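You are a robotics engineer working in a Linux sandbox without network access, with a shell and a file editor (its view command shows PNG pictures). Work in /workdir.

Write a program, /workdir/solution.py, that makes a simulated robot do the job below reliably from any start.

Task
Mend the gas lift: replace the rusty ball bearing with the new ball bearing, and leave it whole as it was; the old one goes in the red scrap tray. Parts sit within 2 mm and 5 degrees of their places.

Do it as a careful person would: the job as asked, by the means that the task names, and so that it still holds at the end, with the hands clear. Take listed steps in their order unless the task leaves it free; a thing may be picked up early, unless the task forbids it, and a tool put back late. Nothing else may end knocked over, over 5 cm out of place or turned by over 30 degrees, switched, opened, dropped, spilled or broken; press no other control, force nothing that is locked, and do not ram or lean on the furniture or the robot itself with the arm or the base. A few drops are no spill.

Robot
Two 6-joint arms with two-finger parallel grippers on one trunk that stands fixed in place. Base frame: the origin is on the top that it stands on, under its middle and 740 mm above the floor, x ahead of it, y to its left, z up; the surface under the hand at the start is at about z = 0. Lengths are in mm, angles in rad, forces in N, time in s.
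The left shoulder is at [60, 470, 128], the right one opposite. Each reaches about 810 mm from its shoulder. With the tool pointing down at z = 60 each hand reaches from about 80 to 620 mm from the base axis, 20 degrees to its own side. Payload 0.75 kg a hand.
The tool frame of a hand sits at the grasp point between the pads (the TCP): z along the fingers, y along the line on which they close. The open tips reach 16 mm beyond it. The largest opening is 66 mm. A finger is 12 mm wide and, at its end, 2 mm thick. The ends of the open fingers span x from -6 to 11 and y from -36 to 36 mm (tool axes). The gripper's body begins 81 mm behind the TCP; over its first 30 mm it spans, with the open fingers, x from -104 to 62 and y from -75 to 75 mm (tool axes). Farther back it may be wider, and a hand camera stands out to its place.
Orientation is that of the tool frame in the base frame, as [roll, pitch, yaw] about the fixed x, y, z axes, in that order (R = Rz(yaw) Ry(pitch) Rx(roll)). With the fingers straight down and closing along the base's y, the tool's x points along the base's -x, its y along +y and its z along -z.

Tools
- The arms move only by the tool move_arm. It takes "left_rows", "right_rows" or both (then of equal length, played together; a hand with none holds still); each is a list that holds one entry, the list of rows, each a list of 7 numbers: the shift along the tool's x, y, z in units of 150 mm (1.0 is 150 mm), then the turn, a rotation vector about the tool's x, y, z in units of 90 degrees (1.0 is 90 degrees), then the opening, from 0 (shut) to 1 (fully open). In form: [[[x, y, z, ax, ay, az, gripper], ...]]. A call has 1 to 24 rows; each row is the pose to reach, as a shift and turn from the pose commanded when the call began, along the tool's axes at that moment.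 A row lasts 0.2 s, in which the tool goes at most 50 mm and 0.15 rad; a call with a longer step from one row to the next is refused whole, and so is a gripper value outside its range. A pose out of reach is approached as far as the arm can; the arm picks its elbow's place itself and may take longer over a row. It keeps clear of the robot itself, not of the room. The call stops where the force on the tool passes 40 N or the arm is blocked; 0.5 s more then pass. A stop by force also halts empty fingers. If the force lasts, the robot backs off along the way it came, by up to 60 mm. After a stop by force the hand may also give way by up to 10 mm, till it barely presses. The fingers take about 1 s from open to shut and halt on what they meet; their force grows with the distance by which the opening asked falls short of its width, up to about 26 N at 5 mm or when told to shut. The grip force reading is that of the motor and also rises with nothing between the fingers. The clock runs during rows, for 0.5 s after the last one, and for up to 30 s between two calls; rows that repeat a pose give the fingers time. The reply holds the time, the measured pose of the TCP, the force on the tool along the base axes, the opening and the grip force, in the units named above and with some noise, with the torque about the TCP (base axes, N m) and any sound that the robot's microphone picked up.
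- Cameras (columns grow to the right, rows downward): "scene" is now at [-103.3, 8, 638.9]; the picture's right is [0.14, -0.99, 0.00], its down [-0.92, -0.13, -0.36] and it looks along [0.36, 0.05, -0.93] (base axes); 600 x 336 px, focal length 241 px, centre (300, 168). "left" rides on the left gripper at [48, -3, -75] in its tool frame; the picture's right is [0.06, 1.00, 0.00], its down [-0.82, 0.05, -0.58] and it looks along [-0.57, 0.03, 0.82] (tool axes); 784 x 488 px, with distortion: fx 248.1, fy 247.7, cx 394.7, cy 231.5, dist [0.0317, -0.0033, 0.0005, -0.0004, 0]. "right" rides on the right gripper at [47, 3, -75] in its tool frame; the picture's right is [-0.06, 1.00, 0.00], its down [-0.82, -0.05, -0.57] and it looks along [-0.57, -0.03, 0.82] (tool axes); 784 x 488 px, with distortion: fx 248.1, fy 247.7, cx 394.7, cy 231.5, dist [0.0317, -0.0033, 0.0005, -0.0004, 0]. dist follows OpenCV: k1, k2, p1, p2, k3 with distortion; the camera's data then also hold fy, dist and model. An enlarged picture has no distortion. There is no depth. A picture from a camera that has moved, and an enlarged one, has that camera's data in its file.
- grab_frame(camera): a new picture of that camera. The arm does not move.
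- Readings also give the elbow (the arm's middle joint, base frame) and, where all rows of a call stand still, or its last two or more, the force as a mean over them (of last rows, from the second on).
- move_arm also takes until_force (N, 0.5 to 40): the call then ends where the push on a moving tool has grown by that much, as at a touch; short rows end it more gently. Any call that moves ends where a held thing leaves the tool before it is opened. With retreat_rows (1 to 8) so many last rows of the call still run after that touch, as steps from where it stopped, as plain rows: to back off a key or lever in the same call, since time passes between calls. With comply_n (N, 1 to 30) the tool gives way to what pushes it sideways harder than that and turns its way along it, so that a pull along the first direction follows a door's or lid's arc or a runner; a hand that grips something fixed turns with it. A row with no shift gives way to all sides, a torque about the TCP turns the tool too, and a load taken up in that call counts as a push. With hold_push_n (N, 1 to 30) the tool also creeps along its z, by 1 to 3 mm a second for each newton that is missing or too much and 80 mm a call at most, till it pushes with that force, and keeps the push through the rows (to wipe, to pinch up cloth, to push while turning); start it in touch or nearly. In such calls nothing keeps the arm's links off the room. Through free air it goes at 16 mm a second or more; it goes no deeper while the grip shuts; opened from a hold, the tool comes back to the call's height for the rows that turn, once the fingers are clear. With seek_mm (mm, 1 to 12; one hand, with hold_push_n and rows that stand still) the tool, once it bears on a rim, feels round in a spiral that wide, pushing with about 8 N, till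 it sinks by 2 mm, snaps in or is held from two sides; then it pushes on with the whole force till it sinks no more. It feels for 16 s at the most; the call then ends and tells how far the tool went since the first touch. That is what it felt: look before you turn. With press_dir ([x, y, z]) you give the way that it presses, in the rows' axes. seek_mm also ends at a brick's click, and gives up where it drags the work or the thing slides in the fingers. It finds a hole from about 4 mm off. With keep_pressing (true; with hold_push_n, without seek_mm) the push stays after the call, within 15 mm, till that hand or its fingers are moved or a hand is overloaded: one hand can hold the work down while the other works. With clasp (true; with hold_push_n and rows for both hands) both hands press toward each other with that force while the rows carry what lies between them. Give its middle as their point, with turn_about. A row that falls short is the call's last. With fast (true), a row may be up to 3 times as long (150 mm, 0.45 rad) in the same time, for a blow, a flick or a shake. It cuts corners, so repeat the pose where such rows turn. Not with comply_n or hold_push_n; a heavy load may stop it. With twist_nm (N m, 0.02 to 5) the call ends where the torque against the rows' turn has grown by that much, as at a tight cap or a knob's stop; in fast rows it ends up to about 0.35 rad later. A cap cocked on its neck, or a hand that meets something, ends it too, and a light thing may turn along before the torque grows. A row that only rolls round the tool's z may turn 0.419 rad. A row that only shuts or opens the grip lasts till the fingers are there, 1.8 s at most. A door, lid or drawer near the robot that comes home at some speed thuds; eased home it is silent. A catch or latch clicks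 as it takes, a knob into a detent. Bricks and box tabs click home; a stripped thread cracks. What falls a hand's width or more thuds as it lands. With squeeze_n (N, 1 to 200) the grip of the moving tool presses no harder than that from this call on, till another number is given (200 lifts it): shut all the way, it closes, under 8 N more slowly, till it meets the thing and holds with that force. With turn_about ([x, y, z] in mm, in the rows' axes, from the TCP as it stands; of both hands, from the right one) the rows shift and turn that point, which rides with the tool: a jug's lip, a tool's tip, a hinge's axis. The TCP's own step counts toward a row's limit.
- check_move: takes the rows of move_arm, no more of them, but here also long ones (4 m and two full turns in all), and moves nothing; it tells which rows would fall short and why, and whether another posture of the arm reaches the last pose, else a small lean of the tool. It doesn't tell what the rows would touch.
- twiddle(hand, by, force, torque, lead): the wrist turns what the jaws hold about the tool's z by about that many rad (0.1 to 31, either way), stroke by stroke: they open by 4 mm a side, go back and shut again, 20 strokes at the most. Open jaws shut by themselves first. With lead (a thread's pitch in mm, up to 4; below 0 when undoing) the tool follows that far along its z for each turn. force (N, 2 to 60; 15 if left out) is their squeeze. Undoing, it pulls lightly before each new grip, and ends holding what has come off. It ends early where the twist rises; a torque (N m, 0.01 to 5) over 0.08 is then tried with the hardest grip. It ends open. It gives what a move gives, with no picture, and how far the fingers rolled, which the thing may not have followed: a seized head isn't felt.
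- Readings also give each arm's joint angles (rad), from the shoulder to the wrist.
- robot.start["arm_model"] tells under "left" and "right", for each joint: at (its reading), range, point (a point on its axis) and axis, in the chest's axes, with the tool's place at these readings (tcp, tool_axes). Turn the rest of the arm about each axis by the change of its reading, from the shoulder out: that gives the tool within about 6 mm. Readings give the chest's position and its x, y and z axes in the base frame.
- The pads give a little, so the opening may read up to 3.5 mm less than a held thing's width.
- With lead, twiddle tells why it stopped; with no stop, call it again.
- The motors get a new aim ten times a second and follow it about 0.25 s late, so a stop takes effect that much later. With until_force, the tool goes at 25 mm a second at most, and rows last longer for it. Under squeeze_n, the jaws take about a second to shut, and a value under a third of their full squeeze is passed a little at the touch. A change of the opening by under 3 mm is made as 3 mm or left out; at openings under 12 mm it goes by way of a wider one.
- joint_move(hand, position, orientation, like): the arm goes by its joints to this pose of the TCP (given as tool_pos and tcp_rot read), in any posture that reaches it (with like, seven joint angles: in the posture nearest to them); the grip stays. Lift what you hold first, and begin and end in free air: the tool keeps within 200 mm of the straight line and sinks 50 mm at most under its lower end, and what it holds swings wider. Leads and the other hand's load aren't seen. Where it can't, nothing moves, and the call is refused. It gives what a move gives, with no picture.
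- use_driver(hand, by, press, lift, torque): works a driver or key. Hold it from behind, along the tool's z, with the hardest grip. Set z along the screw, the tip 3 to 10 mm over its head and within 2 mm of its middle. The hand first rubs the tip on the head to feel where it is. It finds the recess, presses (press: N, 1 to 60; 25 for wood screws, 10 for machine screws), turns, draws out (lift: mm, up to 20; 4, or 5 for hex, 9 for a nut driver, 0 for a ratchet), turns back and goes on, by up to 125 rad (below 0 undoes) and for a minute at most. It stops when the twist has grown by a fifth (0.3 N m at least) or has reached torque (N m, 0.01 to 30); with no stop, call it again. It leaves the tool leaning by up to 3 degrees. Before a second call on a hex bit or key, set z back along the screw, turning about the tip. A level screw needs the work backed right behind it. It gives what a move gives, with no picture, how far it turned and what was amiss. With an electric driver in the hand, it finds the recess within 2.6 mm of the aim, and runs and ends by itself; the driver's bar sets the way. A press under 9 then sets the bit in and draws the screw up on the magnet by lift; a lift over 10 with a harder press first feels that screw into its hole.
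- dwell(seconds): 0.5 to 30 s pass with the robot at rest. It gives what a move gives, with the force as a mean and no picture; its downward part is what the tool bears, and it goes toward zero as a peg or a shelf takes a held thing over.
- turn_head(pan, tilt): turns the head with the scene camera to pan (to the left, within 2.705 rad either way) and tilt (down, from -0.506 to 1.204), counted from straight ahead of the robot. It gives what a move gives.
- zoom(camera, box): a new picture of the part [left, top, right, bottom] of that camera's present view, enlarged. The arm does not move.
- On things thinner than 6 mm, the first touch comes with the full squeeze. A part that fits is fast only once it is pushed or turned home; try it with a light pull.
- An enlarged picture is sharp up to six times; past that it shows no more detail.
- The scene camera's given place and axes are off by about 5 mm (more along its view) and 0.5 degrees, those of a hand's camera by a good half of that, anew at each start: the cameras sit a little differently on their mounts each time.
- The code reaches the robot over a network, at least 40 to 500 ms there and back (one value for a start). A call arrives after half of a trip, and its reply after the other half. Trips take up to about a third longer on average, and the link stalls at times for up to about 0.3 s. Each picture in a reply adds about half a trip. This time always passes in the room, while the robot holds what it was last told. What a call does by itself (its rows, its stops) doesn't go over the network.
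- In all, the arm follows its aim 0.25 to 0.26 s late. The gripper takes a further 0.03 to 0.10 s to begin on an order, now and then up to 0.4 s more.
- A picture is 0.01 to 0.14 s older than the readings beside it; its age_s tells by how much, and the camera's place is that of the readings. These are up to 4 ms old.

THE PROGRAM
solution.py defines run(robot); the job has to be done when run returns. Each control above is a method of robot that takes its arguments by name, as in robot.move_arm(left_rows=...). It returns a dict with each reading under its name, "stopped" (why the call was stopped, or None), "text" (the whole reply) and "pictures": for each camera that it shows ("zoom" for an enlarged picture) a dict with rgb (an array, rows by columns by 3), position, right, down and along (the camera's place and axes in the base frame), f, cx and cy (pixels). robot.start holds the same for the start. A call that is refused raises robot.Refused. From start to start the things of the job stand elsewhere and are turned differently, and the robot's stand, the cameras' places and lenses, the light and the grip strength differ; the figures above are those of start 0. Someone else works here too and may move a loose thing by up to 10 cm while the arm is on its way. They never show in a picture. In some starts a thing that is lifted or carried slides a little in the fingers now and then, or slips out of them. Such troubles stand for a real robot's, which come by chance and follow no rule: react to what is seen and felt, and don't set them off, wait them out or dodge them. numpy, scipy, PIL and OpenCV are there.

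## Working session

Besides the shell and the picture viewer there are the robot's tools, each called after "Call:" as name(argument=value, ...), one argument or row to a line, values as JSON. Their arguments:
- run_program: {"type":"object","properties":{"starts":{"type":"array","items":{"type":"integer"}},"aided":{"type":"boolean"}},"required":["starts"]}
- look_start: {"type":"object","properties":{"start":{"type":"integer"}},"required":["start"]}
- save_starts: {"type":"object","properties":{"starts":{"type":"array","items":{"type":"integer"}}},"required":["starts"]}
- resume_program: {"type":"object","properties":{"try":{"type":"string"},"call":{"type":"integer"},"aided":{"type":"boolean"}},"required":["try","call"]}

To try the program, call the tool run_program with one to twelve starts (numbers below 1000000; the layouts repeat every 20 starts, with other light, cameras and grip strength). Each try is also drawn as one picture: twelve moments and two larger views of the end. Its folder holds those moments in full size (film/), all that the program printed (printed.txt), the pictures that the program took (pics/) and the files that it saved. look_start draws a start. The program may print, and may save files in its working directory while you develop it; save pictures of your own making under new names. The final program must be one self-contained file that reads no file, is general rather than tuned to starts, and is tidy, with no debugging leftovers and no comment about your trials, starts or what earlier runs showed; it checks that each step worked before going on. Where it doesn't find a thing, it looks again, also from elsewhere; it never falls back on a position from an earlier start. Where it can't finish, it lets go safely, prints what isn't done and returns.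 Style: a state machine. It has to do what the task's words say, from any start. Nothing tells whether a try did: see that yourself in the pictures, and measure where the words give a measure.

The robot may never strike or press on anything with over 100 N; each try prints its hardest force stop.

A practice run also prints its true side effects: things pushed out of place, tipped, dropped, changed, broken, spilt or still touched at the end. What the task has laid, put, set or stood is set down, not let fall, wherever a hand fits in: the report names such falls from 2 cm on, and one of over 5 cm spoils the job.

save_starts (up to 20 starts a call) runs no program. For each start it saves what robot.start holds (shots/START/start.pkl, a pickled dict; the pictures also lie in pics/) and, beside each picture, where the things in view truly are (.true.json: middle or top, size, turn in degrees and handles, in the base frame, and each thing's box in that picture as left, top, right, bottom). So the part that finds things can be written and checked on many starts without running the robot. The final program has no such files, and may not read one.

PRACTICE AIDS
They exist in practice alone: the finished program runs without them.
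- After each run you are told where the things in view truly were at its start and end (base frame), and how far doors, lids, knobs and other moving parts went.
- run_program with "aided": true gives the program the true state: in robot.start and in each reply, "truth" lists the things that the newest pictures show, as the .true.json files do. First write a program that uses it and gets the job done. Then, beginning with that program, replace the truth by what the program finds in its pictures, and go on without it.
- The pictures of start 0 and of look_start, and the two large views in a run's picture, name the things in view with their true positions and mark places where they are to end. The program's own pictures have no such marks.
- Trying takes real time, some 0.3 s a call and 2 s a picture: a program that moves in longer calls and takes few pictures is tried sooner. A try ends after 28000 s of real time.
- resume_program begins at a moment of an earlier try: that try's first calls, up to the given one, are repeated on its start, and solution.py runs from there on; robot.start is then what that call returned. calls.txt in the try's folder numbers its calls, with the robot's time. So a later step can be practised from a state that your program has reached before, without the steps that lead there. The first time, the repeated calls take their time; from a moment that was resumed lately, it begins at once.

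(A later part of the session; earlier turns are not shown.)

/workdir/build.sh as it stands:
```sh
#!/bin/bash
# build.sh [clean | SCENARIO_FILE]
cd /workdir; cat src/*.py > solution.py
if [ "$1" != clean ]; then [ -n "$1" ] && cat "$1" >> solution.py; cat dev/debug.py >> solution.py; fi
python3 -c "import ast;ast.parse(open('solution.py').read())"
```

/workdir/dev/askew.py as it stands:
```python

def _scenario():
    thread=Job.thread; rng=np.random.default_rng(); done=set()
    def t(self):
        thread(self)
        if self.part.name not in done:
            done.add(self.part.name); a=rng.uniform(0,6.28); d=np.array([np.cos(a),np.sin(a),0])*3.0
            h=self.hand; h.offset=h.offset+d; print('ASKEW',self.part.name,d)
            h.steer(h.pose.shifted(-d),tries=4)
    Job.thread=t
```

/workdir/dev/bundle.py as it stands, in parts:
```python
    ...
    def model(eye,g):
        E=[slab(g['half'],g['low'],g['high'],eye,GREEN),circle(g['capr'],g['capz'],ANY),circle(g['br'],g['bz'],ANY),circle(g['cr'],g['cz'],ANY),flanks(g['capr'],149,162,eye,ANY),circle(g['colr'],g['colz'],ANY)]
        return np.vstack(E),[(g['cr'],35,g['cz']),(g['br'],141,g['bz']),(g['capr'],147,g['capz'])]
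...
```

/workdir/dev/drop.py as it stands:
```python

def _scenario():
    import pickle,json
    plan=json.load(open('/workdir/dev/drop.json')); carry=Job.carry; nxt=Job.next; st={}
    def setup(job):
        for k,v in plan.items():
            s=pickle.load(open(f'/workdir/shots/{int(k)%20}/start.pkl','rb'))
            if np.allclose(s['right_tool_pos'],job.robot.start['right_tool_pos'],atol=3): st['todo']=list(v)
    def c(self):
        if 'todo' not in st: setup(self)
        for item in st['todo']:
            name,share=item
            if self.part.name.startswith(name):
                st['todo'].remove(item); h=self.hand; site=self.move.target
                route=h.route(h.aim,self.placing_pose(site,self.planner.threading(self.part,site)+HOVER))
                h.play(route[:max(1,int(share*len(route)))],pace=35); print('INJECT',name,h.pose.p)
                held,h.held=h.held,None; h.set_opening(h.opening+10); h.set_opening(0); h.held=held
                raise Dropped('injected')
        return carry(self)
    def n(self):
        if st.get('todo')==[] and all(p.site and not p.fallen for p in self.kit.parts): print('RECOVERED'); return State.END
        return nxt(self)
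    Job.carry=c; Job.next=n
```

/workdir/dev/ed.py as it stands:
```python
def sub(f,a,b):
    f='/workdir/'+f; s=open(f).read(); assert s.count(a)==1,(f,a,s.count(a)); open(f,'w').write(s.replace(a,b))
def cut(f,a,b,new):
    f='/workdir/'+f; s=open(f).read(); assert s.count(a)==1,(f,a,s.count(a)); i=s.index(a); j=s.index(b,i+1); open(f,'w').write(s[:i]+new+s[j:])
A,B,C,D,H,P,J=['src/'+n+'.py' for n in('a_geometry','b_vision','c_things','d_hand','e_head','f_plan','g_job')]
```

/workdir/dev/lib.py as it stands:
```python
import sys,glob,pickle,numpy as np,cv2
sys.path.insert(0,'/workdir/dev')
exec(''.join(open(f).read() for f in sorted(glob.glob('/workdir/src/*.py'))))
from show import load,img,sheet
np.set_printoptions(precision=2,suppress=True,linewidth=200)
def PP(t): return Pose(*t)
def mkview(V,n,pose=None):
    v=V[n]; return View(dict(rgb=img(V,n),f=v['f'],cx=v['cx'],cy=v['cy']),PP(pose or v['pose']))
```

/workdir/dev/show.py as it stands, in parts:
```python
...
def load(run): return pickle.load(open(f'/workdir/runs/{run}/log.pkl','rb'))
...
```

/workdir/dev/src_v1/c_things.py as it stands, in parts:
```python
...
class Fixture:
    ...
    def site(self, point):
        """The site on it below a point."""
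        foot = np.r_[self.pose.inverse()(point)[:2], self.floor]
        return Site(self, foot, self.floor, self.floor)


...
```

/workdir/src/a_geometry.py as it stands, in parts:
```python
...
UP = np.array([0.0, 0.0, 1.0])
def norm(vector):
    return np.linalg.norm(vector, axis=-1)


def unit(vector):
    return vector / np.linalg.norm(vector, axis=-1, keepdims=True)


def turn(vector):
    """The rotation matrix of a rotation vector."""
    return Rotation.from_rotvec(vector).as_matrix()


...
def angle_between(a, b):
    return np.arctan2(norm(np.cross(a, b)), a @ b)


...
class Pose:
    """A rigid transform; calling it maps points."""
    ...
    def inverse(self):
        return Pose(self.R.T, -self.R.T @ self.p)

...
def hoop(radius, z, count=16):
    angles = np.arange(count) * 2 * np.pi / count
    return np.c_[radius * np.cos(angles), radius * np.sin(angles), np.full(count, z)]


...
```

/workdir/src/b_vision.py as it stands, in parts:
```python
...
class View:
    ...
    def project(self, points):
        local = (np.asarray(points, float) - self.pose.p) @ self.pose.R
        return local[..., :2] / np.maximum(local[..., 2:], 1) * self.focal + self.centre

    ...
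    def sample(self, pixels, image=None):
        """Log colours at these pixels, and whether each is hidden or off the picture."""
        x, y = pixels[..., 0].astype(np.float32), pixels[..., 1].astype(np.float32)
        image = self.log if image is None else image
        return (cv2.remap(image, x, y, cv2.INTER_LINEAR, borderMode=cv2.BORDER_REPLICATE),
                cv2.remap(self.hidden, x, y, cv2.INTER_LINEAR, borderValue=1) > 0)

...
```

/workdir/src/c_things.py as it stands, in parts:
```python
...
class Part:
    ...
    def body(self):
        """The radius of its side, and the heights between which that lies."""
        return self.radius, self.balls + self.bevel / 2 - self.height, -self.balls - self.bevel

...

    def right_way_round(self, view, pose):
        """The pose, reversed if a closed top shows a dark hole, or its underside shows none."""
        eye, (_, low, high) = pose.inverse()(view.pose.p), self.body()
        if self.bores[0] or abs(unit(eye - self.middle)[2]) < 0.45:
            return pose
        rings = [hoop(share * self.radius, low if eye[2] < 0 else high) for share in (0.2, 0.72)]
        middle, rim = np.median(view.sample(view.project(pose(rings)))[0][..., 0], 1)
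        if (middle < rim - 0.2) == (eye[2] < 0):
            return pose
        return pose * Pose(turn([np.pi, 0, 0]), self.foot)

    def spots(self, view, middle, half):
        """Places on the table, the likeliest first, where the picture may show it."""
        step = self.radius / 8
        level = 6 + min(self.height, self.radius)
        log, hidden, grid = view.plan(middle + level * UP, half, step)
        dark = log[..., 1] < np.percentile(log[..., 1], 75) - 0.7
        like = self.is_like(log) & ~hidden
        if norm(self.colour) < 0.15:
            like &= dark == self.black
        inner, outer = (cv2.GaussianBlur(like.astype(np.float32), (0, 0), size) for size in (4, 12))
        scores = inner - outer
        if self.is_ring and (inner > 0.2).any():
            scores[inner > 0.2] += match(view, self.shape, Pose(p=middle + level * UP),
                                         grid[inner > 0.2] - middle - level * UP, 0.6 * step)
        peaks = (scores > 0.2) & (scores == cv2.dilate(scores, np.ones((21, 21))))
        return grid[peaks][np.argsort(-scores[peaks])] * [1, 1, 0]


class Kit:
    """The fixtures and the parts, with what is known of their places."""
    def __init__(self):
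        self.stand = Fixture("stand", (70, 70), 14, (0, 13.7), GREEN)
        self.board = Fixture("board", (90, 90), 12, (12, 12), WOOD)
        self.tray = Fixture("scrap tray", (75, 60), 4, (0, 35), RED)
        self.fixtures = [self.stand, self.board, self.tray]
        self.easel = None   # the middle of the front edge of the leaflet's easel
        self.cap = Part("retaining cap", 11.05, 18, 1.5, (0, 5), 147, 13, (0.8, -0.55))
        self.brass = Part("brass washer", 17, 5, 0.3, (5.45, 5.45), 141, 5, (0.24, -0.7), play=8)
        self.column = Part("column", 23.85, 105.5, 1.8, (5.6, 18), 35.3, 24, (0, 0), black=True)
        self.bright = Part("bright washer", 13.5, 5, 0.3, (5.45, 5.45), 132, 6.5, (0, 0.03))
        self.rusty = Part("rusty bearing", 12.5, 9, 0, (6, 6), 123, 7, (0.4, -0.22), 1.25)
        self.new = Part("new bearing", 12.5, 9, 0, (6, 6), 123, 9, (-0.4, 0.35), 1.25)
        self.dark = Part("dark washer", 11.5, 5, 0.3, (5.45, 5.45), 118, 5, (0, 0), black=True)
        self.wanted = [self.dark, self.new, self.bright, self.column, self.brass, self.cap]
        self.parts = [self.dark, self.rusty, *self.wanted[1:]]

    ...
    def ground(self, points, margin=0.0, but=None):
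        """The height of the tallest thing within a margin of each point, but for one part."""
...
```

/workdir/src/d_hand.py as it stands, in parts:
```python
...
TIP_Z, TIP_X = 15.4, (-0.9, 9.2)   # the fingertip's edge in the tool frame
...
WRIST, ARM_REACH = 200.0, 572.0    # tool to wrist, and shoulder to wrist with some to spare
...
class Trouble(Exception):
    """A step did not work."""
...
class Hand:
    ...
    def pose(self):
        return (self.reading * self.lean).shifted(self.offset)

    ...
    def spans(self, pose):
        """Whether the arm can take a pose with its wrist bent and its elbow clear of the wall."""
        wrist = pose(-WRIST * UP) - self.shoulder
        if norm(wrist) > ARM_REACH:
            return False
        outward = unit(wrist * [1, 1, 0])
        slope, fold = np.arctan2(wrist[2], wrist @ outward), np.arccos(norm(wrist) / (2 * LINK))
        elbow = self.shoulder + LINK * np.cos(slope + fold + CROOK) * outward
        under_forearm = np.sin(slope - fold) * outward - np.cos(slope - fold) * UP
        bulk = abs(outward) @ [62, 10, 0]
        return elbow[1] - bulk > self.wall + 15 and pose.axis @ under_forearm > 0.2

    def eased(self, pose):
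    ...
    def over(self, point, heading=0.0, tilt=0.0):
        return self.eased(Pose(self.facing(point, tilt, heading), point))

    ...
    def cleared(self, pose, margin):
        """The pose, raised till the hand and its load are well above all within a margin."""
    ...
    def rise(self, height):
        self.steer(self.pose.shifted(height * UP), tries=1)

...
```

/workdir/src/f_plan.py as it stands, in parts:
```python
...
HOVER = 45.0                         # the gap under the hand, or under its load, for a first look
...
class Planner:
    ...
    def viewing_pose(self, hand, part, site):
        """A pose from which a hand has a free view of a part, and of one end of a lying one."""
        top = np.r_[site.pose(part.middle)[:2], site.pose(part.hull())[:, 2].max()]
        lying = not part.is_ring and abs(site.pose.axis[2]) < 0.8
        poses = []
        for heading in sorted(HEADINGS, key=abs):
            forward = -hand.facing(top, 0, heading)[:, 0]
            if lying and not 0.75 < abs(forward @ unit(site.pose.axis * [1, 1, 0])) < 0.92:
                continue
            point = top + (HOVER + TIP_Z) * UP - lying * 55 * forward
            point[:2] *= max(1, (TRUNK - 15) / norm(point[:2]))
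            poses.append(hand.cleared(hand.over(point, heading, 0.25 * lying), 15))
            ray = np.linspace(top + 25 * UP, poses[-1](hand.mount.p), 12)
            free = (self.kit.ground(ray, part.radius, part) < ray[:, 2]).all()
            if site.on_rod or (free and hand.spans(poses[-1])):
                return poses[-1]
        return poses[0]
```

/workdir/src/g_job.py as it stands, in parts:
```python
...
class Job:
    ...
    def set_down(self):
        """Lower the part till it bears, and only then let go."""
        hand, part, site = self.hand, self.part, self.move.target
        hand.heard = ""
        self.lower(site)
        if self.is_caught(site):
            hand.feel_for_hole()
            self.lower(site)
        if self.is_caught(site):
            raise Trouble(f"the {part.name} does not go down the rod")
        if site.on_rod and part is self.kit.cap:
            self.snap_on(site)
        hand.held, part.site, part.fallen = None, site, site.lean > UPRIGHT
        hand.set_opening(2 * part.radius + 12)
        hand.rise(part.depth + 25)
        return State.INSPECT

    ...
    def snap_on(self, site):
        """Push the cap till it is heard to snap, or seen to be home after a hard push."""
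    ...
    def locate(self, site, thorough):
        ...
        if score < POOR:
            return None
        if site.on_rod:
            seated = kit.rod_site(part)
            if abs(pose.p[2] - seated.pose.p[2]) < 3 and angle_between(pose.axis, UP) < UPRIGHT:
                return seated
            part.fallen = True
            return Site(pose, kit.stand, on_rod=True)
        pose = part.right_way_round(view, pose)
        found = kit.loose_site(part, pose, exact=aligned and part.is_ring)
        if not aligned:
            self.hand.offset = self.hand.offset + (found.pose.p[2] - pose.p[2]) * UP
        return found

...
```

```bash
cd /workdir && sed -i 's/def t(self):/def t(self,site):/; s/thread(self)$/thread(self,site)/' dev/askew.py; awk '/^== grasp rusty/{n++} n==2' runs/028_start25/log.txt | sed -n '1,/^== next/p' | cut -c1-150 | sed 's/(left hand).*/STOP/; s/  */ /g' | grep -v "check"; cat > /tmp/t.py <<'EOF'
import sys; sys.path.insert(0,'/workdir/dev')
from lib import *
L,V=load('028_start25')
for n,v in enumerate(V):
    if v['part']=='rusty bearing' and v['hand']=='left' and v['truth']:
        print(n,v['state'],[(t['name'][:9],t.get('centre') or t.get('top')) for t in v['truth'] if 'rusty' in t['name'] or 'red' in t['name']])
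EOF
python3 /tmp/t.py
```

```text
== grasp rusty call 187
 188 mv l 4 [-18.29 6.35 30.24] -> [140.6, -19.5, 45.4] F [-0.9, 7.5, 0.1] o 39.0 
 189 mv l 2 [ 0.69 0.51 -5.35] -> [138.6, -21.1, 45.1] F [1.0, -5.9, -1.0] o 39.0 
 miss [-0.75 0.42 -0.89] 8
 fit#61 P:rusty [63] share 0.86 moved [-0.76 -0.19 0.49] [-0. -0. 0.] at [123.74 -5.1 21.49] lean 0 n 1 col [ 0.41 -0.27]
 191 mv l 3 [ 4.27 -3.94 21.9 ] -> [136.8, -21.3, 34.2] F [1.1, -2.0, 3.3] o 39.0 
 192 mv l 2 [-2. 2.05 -1.32] -> [136.7, -21.7, 33.9] F [-0.1, -1.1, 1.6] o 39.0 
 193 mv l 2 [ 1.41 0.09 -5.21] -> [136.3, -19.8, 32.9] F [0.7, -5.7, -0.3] o 39.0 
 194 mv l 2 [-4.17 0.81 -2.21] -> [136.7, -22.2, 32.9] F [0.8, -1.3, 0.0] o 39.0 
 195 mv l 2 [ 1.71 -0.72 -0.18] -> [136.4, -21.4, 33.0] F [0.4, -2.9, -0.9] o 39.0 
 196 mv l 2 [ 0.49 0.78 -0.11] -> [137.1, -21.3, 33.3] F [0.7, -2.9, -0.9] o 39.0 
 miss [-0.01 0.43 -0.6 ] 8
 197 mv l 2 [ 1.33 -0.65 10.41] -> [136.7, -19.6, 29.0] F [-0.8, 6.5, 2.6] o 39.0 
 198 mv l 2 [-3.01 0.05 -6.68] -> [137.1, -21.3, 29.0] F [-0.2, 0.0, -0.4] o 39.0 
 miss [-0.01 0.43 0.7 ] 2
 199 mv l 1 [0. 0. 0.] -> [136.7, -21.8, 28.8] F [-1.0, 3.1, -0.3] o 23.7 
== lift rusty call 199
 fit#62 P:rusty [64] share 0.78 moved [0.11 0.14 0.08] [ 0.12 -0.61 -0. ] at [4.47 0.14 7.58] lean 179 n 1 col [ 0.39 -0.24]
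 201 mv l 2 [ -1.75 1.54 -17.08] -> [136.7, -20.9, 37.6] F [0.1, -0.6, -2.6] o 23.7 
 202 mv l 2 [-0.82 -0.1 5.53] -> [137.2, -22.2, 38.2] F [-0.3, 3.4, -2.5] o 23.7 
 miss [0.45 0.13 0.56] 2
 203 mv l 2 [ 0.46 0.19 -10.42] -> [136.9, -20.6, 47.6] F [0.6, 3.3, -2.4] o 23.7 
 204 mv l 2 [-0.7 0.61 -6.07] -> [137.2, -21.9, 49.6] F [0.4, -3.5, -2.3] o 23.7 
 miss [ 0.45 -0.17 -0.84] 2
== carry rusty call 204
 205 mv l 13 [251.56 19.69 -5.64] -> [121.1, 226.9, 61.0] F [0.2, -4.5, 0.1] o 23.7 
== line_up rusty call 205
 fit#63 P:rusty [65] share 0.75 moved [-0.19 0.06 -0.24] [0.39 2.78 0.01] at [4.28 0.2 7.34] lean 178 n 1 col [ 0.39 -0.24]
 fit#64 scrap tray* [66] share 1.00 moved [-2.67 -3.59 -0.46] [-0.27 0.94 -1.01] at [102.19 238.1 -0.46]
 209 mv l 4 [ -2.94 -10.04 33.28] -> [118.6, 220.4, 32.7] F [0.7, -1.5, 2.0] o 23.7 
 210 mv l 2 [ 0.28 0.63 -2.74] -> [117.5, 221.1, 31.8] F [1.4, -3.6, -0.4] o 23.7 
 miss [-0.92 0.89 -0.07] 8
== set_down rusty call 210
 gap 12.1 [ 0.89 -0.94]
 211 mv l 1 [0.08 0.16 2.69] -> [117.4, 220.9, 31.5] F [1.3, -0.4, 2.5] o 23.7 
 212 mv l 6 [ 3.04 -1.76 23.03] {'until_force': 6} -> [116.5, 222.0, 21.1] F [0.3, 0.1, -0.5] o 23.4 STOP
 gap 1.4 [-0.14 0.02]
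 213 mv l 5 [ 0.59 -0.55 16.35] {'until_force': 9} -> [116.3, 221.8, 21.0] F [0.1, -0.3, 2.8] o 23.4 STOP
 gap 1.3 [-0.33 -0.19]
 214 mv l 1 [0. 0. 0.] -> [116.1, 222.4, 21.1] F [-0.1, -3.5, 0.3] o 37.4 
 215 mv l 4 [ -6.64 0.75 -35.96] -> [115.6, 222.0, 53.3] F [-1.3, 0.6, -4.2] o 37.4 
 miss [ 0.5 0.4 -0.2] 1
== inspect rusty call 215
 216 mv l 2 [ 7.39 6.26 -13.7 ] -> [117.8, 228.2, 69.0] F [-0.7, 1.3, -3.0] o 66.0 
 217 mv joint [116.07 225.97 72.64] [115.9, 228.3, 69.1] 
 fit#65 scrap tray [68] share 0.98 moved [-5.64 -0.22 -0.13] [ 0.37 -0.23 -0.09] at [ 99.22 241.47 -0.13]
 fit#66 P:rusty [69] share 0.84 moved [3.27 0.25 0.15] [-0. -0. 0.] at [108.13 241.94 13.15] lean 0 n 1 col [ 0.42 -0.27]
 TRUTH rusty ball bearing [106.0, 228.0, 9.0] 0 [4.0, 13.0]
== next rusty call 219
61 approach [('rusty bal', [133.0, -14.0, 17.0]), ('red scrap', [109.0, 229.0, 18.0])]
62 approach [('rusty bal', [133.0, -14.0, 17.0]), ('red scrap', [109.0, 229.0, 18.0])]
63 grasp [('rusty bal', [133.0, -14.0, 17.0]), ('red scrap', [109.0, 229.0, 18.0])]
64 lift [('rusty bal', [134.0, -14.0, 17.0]), ('red scrap', [109.0, 229.0, 18.0])]
65 line_up [('rusty bal', [115.0, 234.0, 48.0]), ('red scrap', [109.0, 229.0, 18.0])]
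66 line_up [('rusty bal', [115.0, 234.0, 48.0]), ('red scrap', [109.0, 229.0, 18.0])]
67 line_up [('rusty bal', [115.0, 234.0, 48.0]), ('red scrap', [109.0, 229.0, 18.0])]
68 inspect [('rusty bal', [106.0, 228.0, 9.0]), ('red scrap', [102.0, 228.0, 18.0])]
69 inspect [('rusty bal', [106.0, 228.0, 9.0]), ('red scrap', [102.0, 228.0, 18.0])]
```

```bash
cd /workdir && cat > /tmp/e1.py <<'EOF'
import sys; sys.path.insert(0,'/workdir/dev')
from ed import *
sub(J,'''            self.snap_on(site)
''','''            self.snap_on(site)
        elif site.fixture is self.kit.tray:
            hand.rise(2)   # or the opening fingertips would drag the light tray
''')
sub(C,'''(6, 6), 123, 7, (0.4, -0.22), 1.25)''','''(6, 6), 123, 8, (0.4, -0.22), 1.25)''')
EOF
python3 /tmp/e1.py; ./build.sh dev/askew.py; tail -n 12 dev/askew.py | head -8
```

```text
def _scenario():
    thread=Job.thread; rng=np.random.default_rng(); done=set()
    def t(self,site):
        thread(self,site)
        if self.part.name not in done:
            done.add(self.part.name); a=rng.uniform(0,6.28); d=np.array([np.cos(a),np.sin(a),0])*3.0
            h=self.hand; h.offset=h.offset+d; print('ASKEW',self.part.name,d)
```

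Call:
run_program(
  starts=[25,38,11],
  aided=true,
)

```text
start 25: the program ran to its end; ended at 612 s after 515 calls; force stops 0; side effects: none; picture: runs/029_start25/film.png
truly, at the start (base frame, mm): gas lift stand middle [162.0, -215.0, 79.0], turned -91.0 degrees; new ball bearing middle [148.0, 26.0, 27.0], turned -90.0 degrees; lift column middle [162.0, -215.0, 88.0], turned -91.0 degrees; brass end washer middle [162.0, -215.0, 143.0], turned -91.0 degrees; retaining cap middle [162.0, -215.0, 156.0], turned -91.0 degrees; scrap tray top [109.0, 229.0, 4.0], turned -63.0 degrees; red scrap tray middle [109.0, 229.0, 18.0], turned -63.0 degrees
truly, at the end (base frame, mm): gas lift stand middle [162.0, -215.0, 79.0], turned -91.0 degrees; lift column middle [162.0, -215.0, 88.0], turned -88.0 degrees; brass end washer middle [163.0, -215.0, 143.0], turned -82.0 degrees; retaining cap middle [162.0, -215.0, 156.0], turned -50.0 degrees; rusty ball bearing middle [114.0, 224.0, 9.0], turned -56.0 degrees; scrap tray top [109.0, 227.0, 4.0], turned -63.0 degrees; red scrap tray middle [109.0, 227.0, 18.0], turned -63.0 degrees
ASKEW bright washer [-2.97  0.43  0.  ]
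ASKEW column [-0.65 -2.93  0.  ]
Trouble in CARRY: the brass washer slipped out of the fingers
ASKEW brass washer [ 0.5  -2.96  0.  ]
ASKEW retaining cap [-0.92 -2.85  0.  ]
Done: the new bearing is in, the gas lift is whole, the rusty one is in the tray. real 655 s

start 38: the program ran to its end; ended at 495 s after 461 calls; force stops 0; side effects: none; picture: runs/029_start38/film.png
truly, at the start (base frame, mm): gas lift stand middle [129.0, -306.0, 79.0], turned -86.0 degrees; new ball bearing middle [156.0, -14.0, 27.0], turned -100.0 degrees; lift column middle [129.0, -306.0, 88.0], turned -86.0 degrees; brass end washer middle [129.0, -306.0, 143.0], turned -86.0 degrees; retaining cap middle [129.0, -306.0, 156.0], turned -86.0 degrees; scrap tray top [185.0, 183.0, 4.0], turned -110.0 degrees; red scrap tray middle [185.0, 183.0, 18.0], turned -110.0 degrees
truly, at the end (base frame, mm): gas lift stand middle [129.0, -306.0, 79.0], turned -86.0 degrees; lift column middle [129.0, -307.0, 88.0], turned -84.0 degrees; brass end washer middle [129.0, -306.0, 143.0], turned -85.0 degrees; retaining cap middle [129.0, -306.0, 156.0], turned -85.0 degrees; rusty ball bearing middle [183.0, 187.0, 9.0], turned -66.0 degrees; scrap tray top [186.0, 183.0, 4.0], turned -110.0 degrees; red scrap tray middle [186.0, 183.0, 18.0], turned -110.0 degrees
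ASKEW new bearing [-0.54 -2.95  0.  ]
ASKEW bright washer [-2.81 -1.05  0.  ]
ASKEW column [0.78 2.9  0.  ]
ASKEW brass washer [2.96 0.51 0.  ]
ASKEW retaining cap [-0.27  2.99  0.  ]
Done: the new bearing is in, the gas lift is whole, the rusty one is in the tray. real 529 s

start 11: the program ran to its end; ended at 822 s after 1434 calls; force stops 0; side effects: none; picture: runs/029_start11/film.png
truly, at the start (base frame, mm): gas lift stand middle [211.0, -219.0, 79.0], turned -93.0 degrees; new ball bearing middle [145.0, 36.0, 27.0], turned -86.0 degrees; lift column middle [211.0, -219.0, 88.0], turned -93.0 degrees; brass end washer middle [211.0, -219.0, 143.0], turned -93.0 degrees; retaining cap middle [211.0, -219.0, 156.0], turned -93.0 degrees; scrap tray top [194.0, 233.0, 4.0], turned -73.0 degrees; red scrap tray middle [194.0, 233.0, 18.0], turned -73.0 degrees
truly, at the end (base frame, mm): gas lift stand middle [211.0, -219.0, 79.0], turned -93.0 degrees; lift column middle [211.0, -219.0, 88.0], turned -154.0 degrees; brass end washer middle [212.0, -218.0, 143.0], turned -93.0 degrees; retaining cap middle [211.0, -219.0, 156.0], turned -93.0 degrees; rusty ball bearing middle [195.0, 234.0, 9.0], turned -68.0 degrees; scrap tray top [195.0, 232.0, 4.0], turned -73.0 degrees; red scrap tray middle [195.0, 232.0, 18.0], turned -73.0 degrees
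Trouble in CARRY: the column slipped out of the fingers
Trouble in INSPECT: the right arm was stopped on its way
ASKEW column [-2.55 -1.58  0.  ]
ASKEW brass washer [-3.   -0.15  0.  ]
ASKEW retaining cap [-1.04  2.82  0.  ]
Done: the new bearing is in, the gas lift is whole, the rusty one is in the tray. real 931 s
```

```bash
cd /workdir && for s in 25 38 11; do grep -A1 "seek_mm" runs/029_start$s/log.txt | grep -v "^--" | sed 's/{.*}//; s/  */ /g' | cut -c1-130; done; python3 dev/sum2.py 029 40 11 | cut -c1-130; grep -B6 -A3 "Trouble in INSPECT" runs/029_start11/log.txt | cut -c1-190; grep -c "mv check" runs/029_start11/log.txt; grep "mv check" runs/029_start11/log.txt | cut -c12-120 | sed 's/[0-9.]\+/N/g' | sort | uniq -c | sort -rn | head -5
```

```text
 270 mv r 2 [0. 0. 0.] -> [161.0, -214.1, 137.1] F [0.9, -0.1, 2.9] o 23.4 (right hand): it sank and bears again, or is held fro
 gap -0.0 [4.12 0.58]
 387 mv r 2 [0. 0. 0.] -> [161.2, -212.8, 129.3] F [0.1, 1.3, 2.3] o 49.1 (right hand): it sank and bears again, or is held fro
 gap 0.2 [-1.39 -4.91]
 465 mv r 2 [0. 0. 0.] -> [161.8, -212.5, 156.6] F [0.4, 0.6, 2.2] o 32.0 (right hand): it sank and bears again, or is held fro
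 gap 0.6 [ 2.11 -1.85]
 309 mv r 2 [0. 0. 0.] -> [146.6, -309.8, 145.4] F [-0.9, -0.3, 2.8] o 25.2 (right hand): it sank and bears again, or is held fro
 gap -1.8 [-3.55 -1.61]
 296 mv r 2 [0. 0. 0.] -> [211.6, -211.9, 148.1] F [1.1, 1.6, 3.1] o 25.3 (right hand): it sank and bears again, or is held fro
 gap -1.2 [2.74 2.23]
 1334 mv r 2 [0. 0. 0.] -> [211.7, -212.2, 128.2] F [1.4, 1.0, 3.1] o 47.9 (right hand): it sank and bears again, or is held fro
 gap 0.6 [-2.87 -3.05]
## 029_start11 34
  Trouble in CARRY: the column slipped out of the fingers
  sear@320 #94 0.54| [116 -428 20] lean 77
  T [131.0, -339.0, 25] 90 [1.0, 49]
  Trouble in INSPECT: the right arm was stopped on its way
  sear@326 #95 0.57| [177 -364 34] lean 90
  sear@326 #96 0.67| [83 -307 40] lean 89
  sear@326 #97 0.54| [152 -384 16] lean 110
  insp@329 #98 0.62| [88 -316 29] lean 90
  insp@329 #99 0.55| [90 -316 23] lean 90
  next@333 right t50 h-94 from [90 -316 23 ] L90 to [60 -229 105] L0 None
  appr@449 #100 0.41| [91 -316 20] lean 91
  appr@449 #101 0.53| [184 -369 20] lean 92
  next@452 right t-0 h-81 from [184 -369 23] L92 to [280 -417 23] L90 None
  line@739 #105 0.02| [-34 1 8] lean 88
  line@739 #106 0.34| [-29 0 34] lean 61
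  insp@747 #107 0.76| [281 -532 23] lean 90
  insp@747 #108 0.73| [281 -533 24] lean 90
  T [273.0, -473.0, 25] 90 [-8.0, 58]
  next@753 right t50 h95 from [281 -533 24] L90 to [60 -229 105] L0 None
  appr@803 #109 0.36| [274 -540 20] lean 90
  appr@803 #110 0.47| [277 -434 21] lean 90
  next@806 right t-40 h88 from [277 -434 23] L90 to [280 -469 105] L0 None
  next@957 right t50 h-92 from [284 -425 25] L89 to [60 -229 105] L0 None
  appr@1046 #112 0.40| [282 -436 22] lean 87
  appr@1046 #113 0.52| [281 -536 20] lean 95
  next@1049 right t-40 h-84 from [281 -536 23] L95 to [280 -469 105] L0 None
  next@1143 right t-40 h-83 from [273 -538 23] L97 to [280 -469 105] L0 None
  T [270.0, -469.0, 53] 0 [0.0, 105]
  next@1282 right t-0 h0 from [278 -481 105 ] L0 to [218 -225 140 ] L0 stand
  T [211.0, -219.0, 88] 0 [35.0, 141]
  next@1340 right t-0 h0 from [179 -16 17 ] L0 to [218 -225 146 ] L0 stand
  T [212.0, -218.0, 143] 0 [141.0, 146]
  next@1393 right t-0 h0 from [200 -74 30 ] L0 to [218 -225 165 ] L0 stand
  T [211.0, -219.0, 156] 0 [147.0, 165]
  321 mv r 10 [  73.66 -171.55  -18.  ]  -> [290.3, -457.5, 303.7] F [-4.2, 0.7, -2.9] o 65.9 
  322 mv joint [ 291.57 -458.75  306.34] [290.8, -459.3, 303.0] 
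   fit#94 P:column [97] share 0.54 moved [-51.55 -67.27 -85.37] [ 65.49 -41.18   0.  ] at [ 116.22 -428.64   20.13] lean 77 n 74 col [-0.03  0.  ]
   TRUTH lift column [131.0, -339.0, 25.0] 90 [1.0, 49.0]
== inspect column call 323
  324 mv r 14 [209.79  56.58 171.7 ]  -> [131.9, -417.5, 164.0] F [-1.9, -0.8, -2.6] o 65.9  (right hand): the arm was blocked (upper arm on some
Trouble in INSPECT: the right arm was stopped on its way
== recover column call 324
  325 mv r 1 [0. 0. 0.]  -> [132.1, -417.6, 164.1] F [-2.1, -0.2, -2.3] o 65.9 
  326 mv r 4 [-11.33   1.44 -31.78]  -> [132.6, -417.8, 196.9] F [-2.4, 0.2, -4.6] o 65.9 
513
    265 eck right hand would fall short: row N (row N: the arm would meet the robot's body; short by N mm and N 
    135 eck right hand would fall short: row N, N (row N: joint N at its end (N is at the shoulder); short by N mm 
     55 heck right hand would fall short: row N, N (row N: joint N at its end (N is at the shoulder); short by N mm
     37 eck right hand would fall short: row N, N (row N: the arm would meet the robot's body; short by N mm and N
      8 heck right hand would fall short: row N, N (row N: the arm would meet the robot's body; short by N mm and N
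```

```bash
cd /workdir && cat > /tmp/e1.py <<'EOF'
import sys; sys.path.insert(0,'/workdir/dev')
from ed import *
cut(C,'''    def right_way_round(''','''    def spots''','''    def right_way_round(self, view, pose, likely):
        """The pose or its reverse, as the end that shows tells, else as a likely axis does.

        The top is plain. The cap's underside has a dark hole, the column's a white bush.
        """
        eye, (_, low, high) = pose.inverse()(view.pose.p), self.body()
        end = np.clip(eye[2], low, high)
        if abs(unit(eye - end * UP)[2]) < 0.4:
            right = pose.axis @ likely > 0
        else:
            shares, contrast = ((0.72, 0.95), 0.6) if self.black else ((0.72, 0.2), 0.2)
            rings = pose([hoop(share * self.radius, end) for share in shares])
            light, dark = np.median(view.sample(view.project(rings))[0][..., 0], 1)
            right = (light > dark + contrast) == (end == low)
        return pose if right else pose * Pose(turn([np.pi, 0, 0]), self.foot)

''')
sub(J,'''        pose = part.right_way_round(view, pose)
''','''        pose = pose if part.is_ring else part.right_way_round(view, pose, site.pose.axis)
''')
sub(P,'''            point = top + (HOVER + TIP_Z) * UP - lying * 55 * forward
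''','''            point = top + (HOVER + TIP_Z) * UP - lying * (part.height / 2 + 45) * forward
''')
cut(P,'''            poses.append(hand.cleared(''','''        return poses[0]''','''            pose = hand.cleared(hand.over(point, heading, 0.25 * lying), 15)
            ray = np.linspace(top + 25 * UP, pose(hand.mount.p), 12)
            free = (self.kit.ground(ray, part.radius, part) < ray[:, 2]).all()
            if site.on_rod or (free and hand.spans(pose)):
                return pose
            poses += [pose] * int(hand.spans(pose))
        if not poses:
            raise Trouble(f"the {hand.name} hand cannot look where the {part.name} may be")
''')
sub(D,'''        if norm(wrist) > ARM_REACH:
''','''        if norm(wrist) > ARM_REACH or wrist[0] < -90:
''')
sub(D,'''"""Whether the arm can take a pose with its wrist bent and its elbow clear of the wall."""''',
'''"""Whether the arm can take a pose: the wrist bent and ahead, the elbow off the wall."""''')
EOF
python3 /tmp/e1.py; cat > /tmp/t.py <<'EOF'
import sys; sys.path.insert(0,'/workdir/dev')
from lib import *
col=Kit().column
for d in sorted(glob.glob('/workdir/runs/02[359]*')):
    L,V=load(d.split('/')[-1]); o=[]
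    for k,l in enumerate(L):
        if l['name']=='P:column' and l['state'] in('inspect','approach') and l['share']>.42 and l['pose'][1][2]<125:
            v=mkview(V,l['ov'][0][0],l['ov'][0][5]); pose=PP(l['pose']); eye=pose.inverse()(v.pose.p); _,lo,hi=col.body(); end=np.clip(eye[2],lo,hi); c=unit(eye-end*UP)[2]
            if abs(c)<.15: continue
            a,b=np.median(v.sample(v.project(pose([hoop(s*col.radius,end) for s in(.72,.95)])))[0][...,0],1)
            o.append('%.1f:%.1f'%(c,a-b))
    if o: print(d[-11:].replace('start',''),*o,end=' | ')
EOF
python3 /tmp/t.py; cd dev; python3 mock.py | grep -c FAIL;  (python3 topple.py 0 > /tmp/a0 & python3 topple.py 1 > /tmp/a1; wait); tail -qn1 /tmp/a0 /tmp/a1
```

```text
/023_3 -0.4:1.2 -0.4:1.2 0.4:-0.1 0.4:-0.0 0.5:-0.4 -0.6:-0.2 1.0:1.5 1.0:1.5 0.9:1.6 0.9:1.5 | /023_4 -0.4:0.7 -0.4:0.8 -0.4:0.8 0.9:0.3 | /023_6 -0.4:0.8 0.9:-0.1 | 025_21 1.0:0.2 1.0:0.3 | 025_22 0.9:-0.1 0.9:-0.1 | 025_23 0.9:-0.1 0.9:-0.1 | 025_24 0.9:0.1 1.0:0.2 | 025_25 0.9:0.3 1.0:0.2 0.9:0.1 0.9:0.2 0.9:0.2 0.9:0.2 | 025_26 1.0:-0.1 0.9:-0.1 | 025_29 0.9:0.1 0.9:0.1 | 025_33 0.9:-0.1 0.9:-0.1 | 025_36 0.9:-0.2 1.0:-0.0 | 025_37 0.9:-0.1 0.9:-0.1 | 025_38 0.9:-0.1 0.9:-0.1 0.9:-0.1 0.9:-0.1 | 025_39 0.9:0.2 1.0:0.2 | 029_11 0.9:-0.1 1.0:-0.1 0.3:-0.0 0.3:0.1 -0.5:-0.1 -0.3:0.9 -0.3:0.9 -0.4:-0.1 -0.6:-0.2 0.9:-0.1 0.9:-0.1 0.9:-0.1 | 029_25 0.9:0.2 1.0:0.1 | 029_38 0.9:-0.1 0.9:-0.1 | 0
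[(('col', False, 'FAIL'), 5), (('col', False, 1), 44), (('col', False, 2), 11), (('ret', False, 'FAIL'), 2), (('ret', False, 1), 27), (('ret', False, 2), 21), (('ret', True, 2), 9), (('ret', True, 3), 1)]
[(('col', False, 'FAIL'), 3), (('col', False, 1), 45), (('col', False, 2), 12), (('ret', False, 'FAIL'), 6), (('ret', False, 'LOOP'), 1), (('ret', False, 1), 18), (('ret', False, 2), 24), (('ret', False, 3), 1), (('ret', True, 2), 10)]
```

```bash
cd /workdir && sed -i 's/((0.72, 0.95), 0.6) if/((0.72, 0.95), 0.5) if/' src/c_things.py; grep -h "col False" /tmp/a0 /tmp/a1 | cut -c1-100; python3 - <<'EOF'
import pickle
s=pickle.load(open('/workdir/shots/0/start.pkl','rb'))
print(s['arm_model']['right']['range'])
EOF
grep "mv check" runs/029_start11/log.txt | grep -o "joint [0-9] at" | sort | uniq -c
```

```text
6 col False [-273 -302] 254 ['FAIL'] 0s [358, 457, 625] [-671 -220]
12 col False [-316 -152] 273 ['FAIL'] 0s [420, 428, 445] [-640 -152]
12 col False [-282    6] 241 ['FAIL'] 1s [461, 391, 349] [-616    7]
16 col False [ 344 -246] 150 ['FAIL'] 2s [66, 198, 438] [  13 -263]
16 col False [-227 -117] 259 ['FAIL'] 0s [324, 350, 420] [-557 -130]
0 col False [-283 -212] 242 ['FAIL'] 0s [245, 399, 558] [-565 -274]
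10 col False [ 494 -230] 153 ['FAIL'] 2s [277, 309, 513] [ 193 -293]
14 col False [-236 -261] 280 ['FAIL'] 0s [355, 380, 515] [-553 -269]
[[-3.05433, 3.05433], [-1.81514, 1.22173], [0.0, 0.0], [0.03491, 3.10669], [-3.05433, 3.05433], [-1.8326, 2.19911], [-3.05433, 3.05433]]
    192 joint 6 at
```

```bash
cd /workdir && cat > /tmp/e1.py <<'EOF'
import sys; sys.path.insert(0,'/workdir/dev')
from ed import *
sub(D,'''        bulk = abs(outward) @ [62, 10, 0]
        return elbow[1] - bulk > self.wall + 15 and pose.axis @ under_forearm > 0.2
''','''        forearm = np.cos(slope - fold) * outward + np.sin(slope - fold) * UP
        bulk = abs(outward) @ [62, 10, 0]
        return (elbow[1] - bulk > self.wall + 15 and pose.axis @ under_forearm > 0.2
                and angle_between(pose.axis, forearm) < self.model["range"][5][1])
''')
EOF
python3 /tmp/e1.py; cd dev; python3 mock.py | grep -c FAIL; (python3 topple.py 0 > /tmp/a0 & python3 topple.py 1 > /tmp/a1; wait); tail -qn1 /tmp/a0 /tmp/a1; grep -h LOOP /tmp/a0 /tmp/a1 | grep -v "^\[" | cut -c1-200; cd ..; echo '{"3":[["col",0.5]],"4":[["col",0.6]],"9":[["col",0.4]],"7":[["ret",0.65]],"11":[["col",0.5]],"13":[["ret",0.4]]}' > dev/drop.json; ./build.sh dev/drop.py
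```

```text
0
[(('col', False, 'FAIL'), 5), (('col', False, 1), 44), (('col', False, 2), 11), (('ret', False, 'FAIL'), 2), (('ret', False, 1), 27), (('ret', False, 2), 21), (('ret', True, 2), 9), (('ret', True, 3), 1)]
[(('col', False, 'FAIL'), 3), (('col', False, 1), 45), (('col', False, 2), 12), (('ret', False, 'FAIL'), 6), (('ret', False, 'LOOP'), 1), (('ret', False, 1), 18), (('ret', False, 2), 24), (('ret', False, 3), 1), (('ret', True, 2), 10)]
2 ret False [188 134] 131 ['l45/111>[  8 148]', 'l-0/0>[ 49 209]', 'l-0/0>[  8 228]', 'l-0/0>[279 499]', 'LOOP'] 12s [249, 23, 23] [-126  118]
```

```bash
cd /workdir && ls && cat build.sh && wc -l src/*.py && cat dev/drop.json && tail -30 solution.py
```

```text
build.sh
dev
m.png
m1.png
m2.png
m3.png
pics
runs
shots
solution.py
src
start0
#!/bin/bash
# build.sh [clean | SCENARIO_FILE]
cd /workdir; cat src/*.py > solution.py
if [ "$1" != clean ]; then [ -n "$1" ] && cat "$1" >> solution.py; cat dev/debug.py >> solution.py; fi
python3 -c "import ast;ast.parse(open('solution.py').read())"
  110 src/a_geometry.py
  223 src/b_vision.py
  308 src/c_things.py
  397 src/d_hand.py
   83 src/e_head.py
  179 src/f_plan.py
  518 src/g_job.py
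 1818 total
{"3":[["col",0.5]],"4":[["col",0.6]],"9":[["col",0.4]],"7":[["ret",0.65]],"11":[["col",0.5]],"13":[["ret",0.4]]}
def _wrap(name):
    f=getattr(Job,name)
    def g(self):
        _ctx['job']=self; _ctx['state']=name
        print('==',name,self.part.name.split()[0] if self.part else '-', 'call',self.robot.n)
        out=f(self)
        if _ctx['truth'] and self.part and name in('inspect','search'):
            for t in _ctx['truth']:
                if self.part.name.split()[0] in t['name']: print('   TRUTH',t['name'],t['centre'],t['tilt'],t['foot_top_z'])
        return out
    setattr(Job,name,g)
try: _scenario()
except NameError: pass
for _st in State:
    if hasattr(Job,_st.name.lower()): _wrap(_st.name.lower())
_run=run
def run(robot):
    t=_ctx['t0']=_tm.time()
    import sys,io
    out=sys.stdout; log=open('log.txt','w')
    class Tee:
        def write(s,x): log.write(x); log.flush(); buf.append(x)
        def flush(s): pass
    buf=[]; sys.stdout=Tee()
    try: _run(_Robot(robot))
    except Exception: print(_tb.format_exc())
    finally:
        sys.stdout=out
        _pk.dump((_L,_V),open('log.pkl','wb')); _pk.dump(_F,open('fric.pkl','wb'))
        print('\n'.join([l[:200] for l in ''.join(buf).split('\n') if l and not l.startswith(('  ','=='))][-6:]),'real %.0f s'%(_tm.time()-t))
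```

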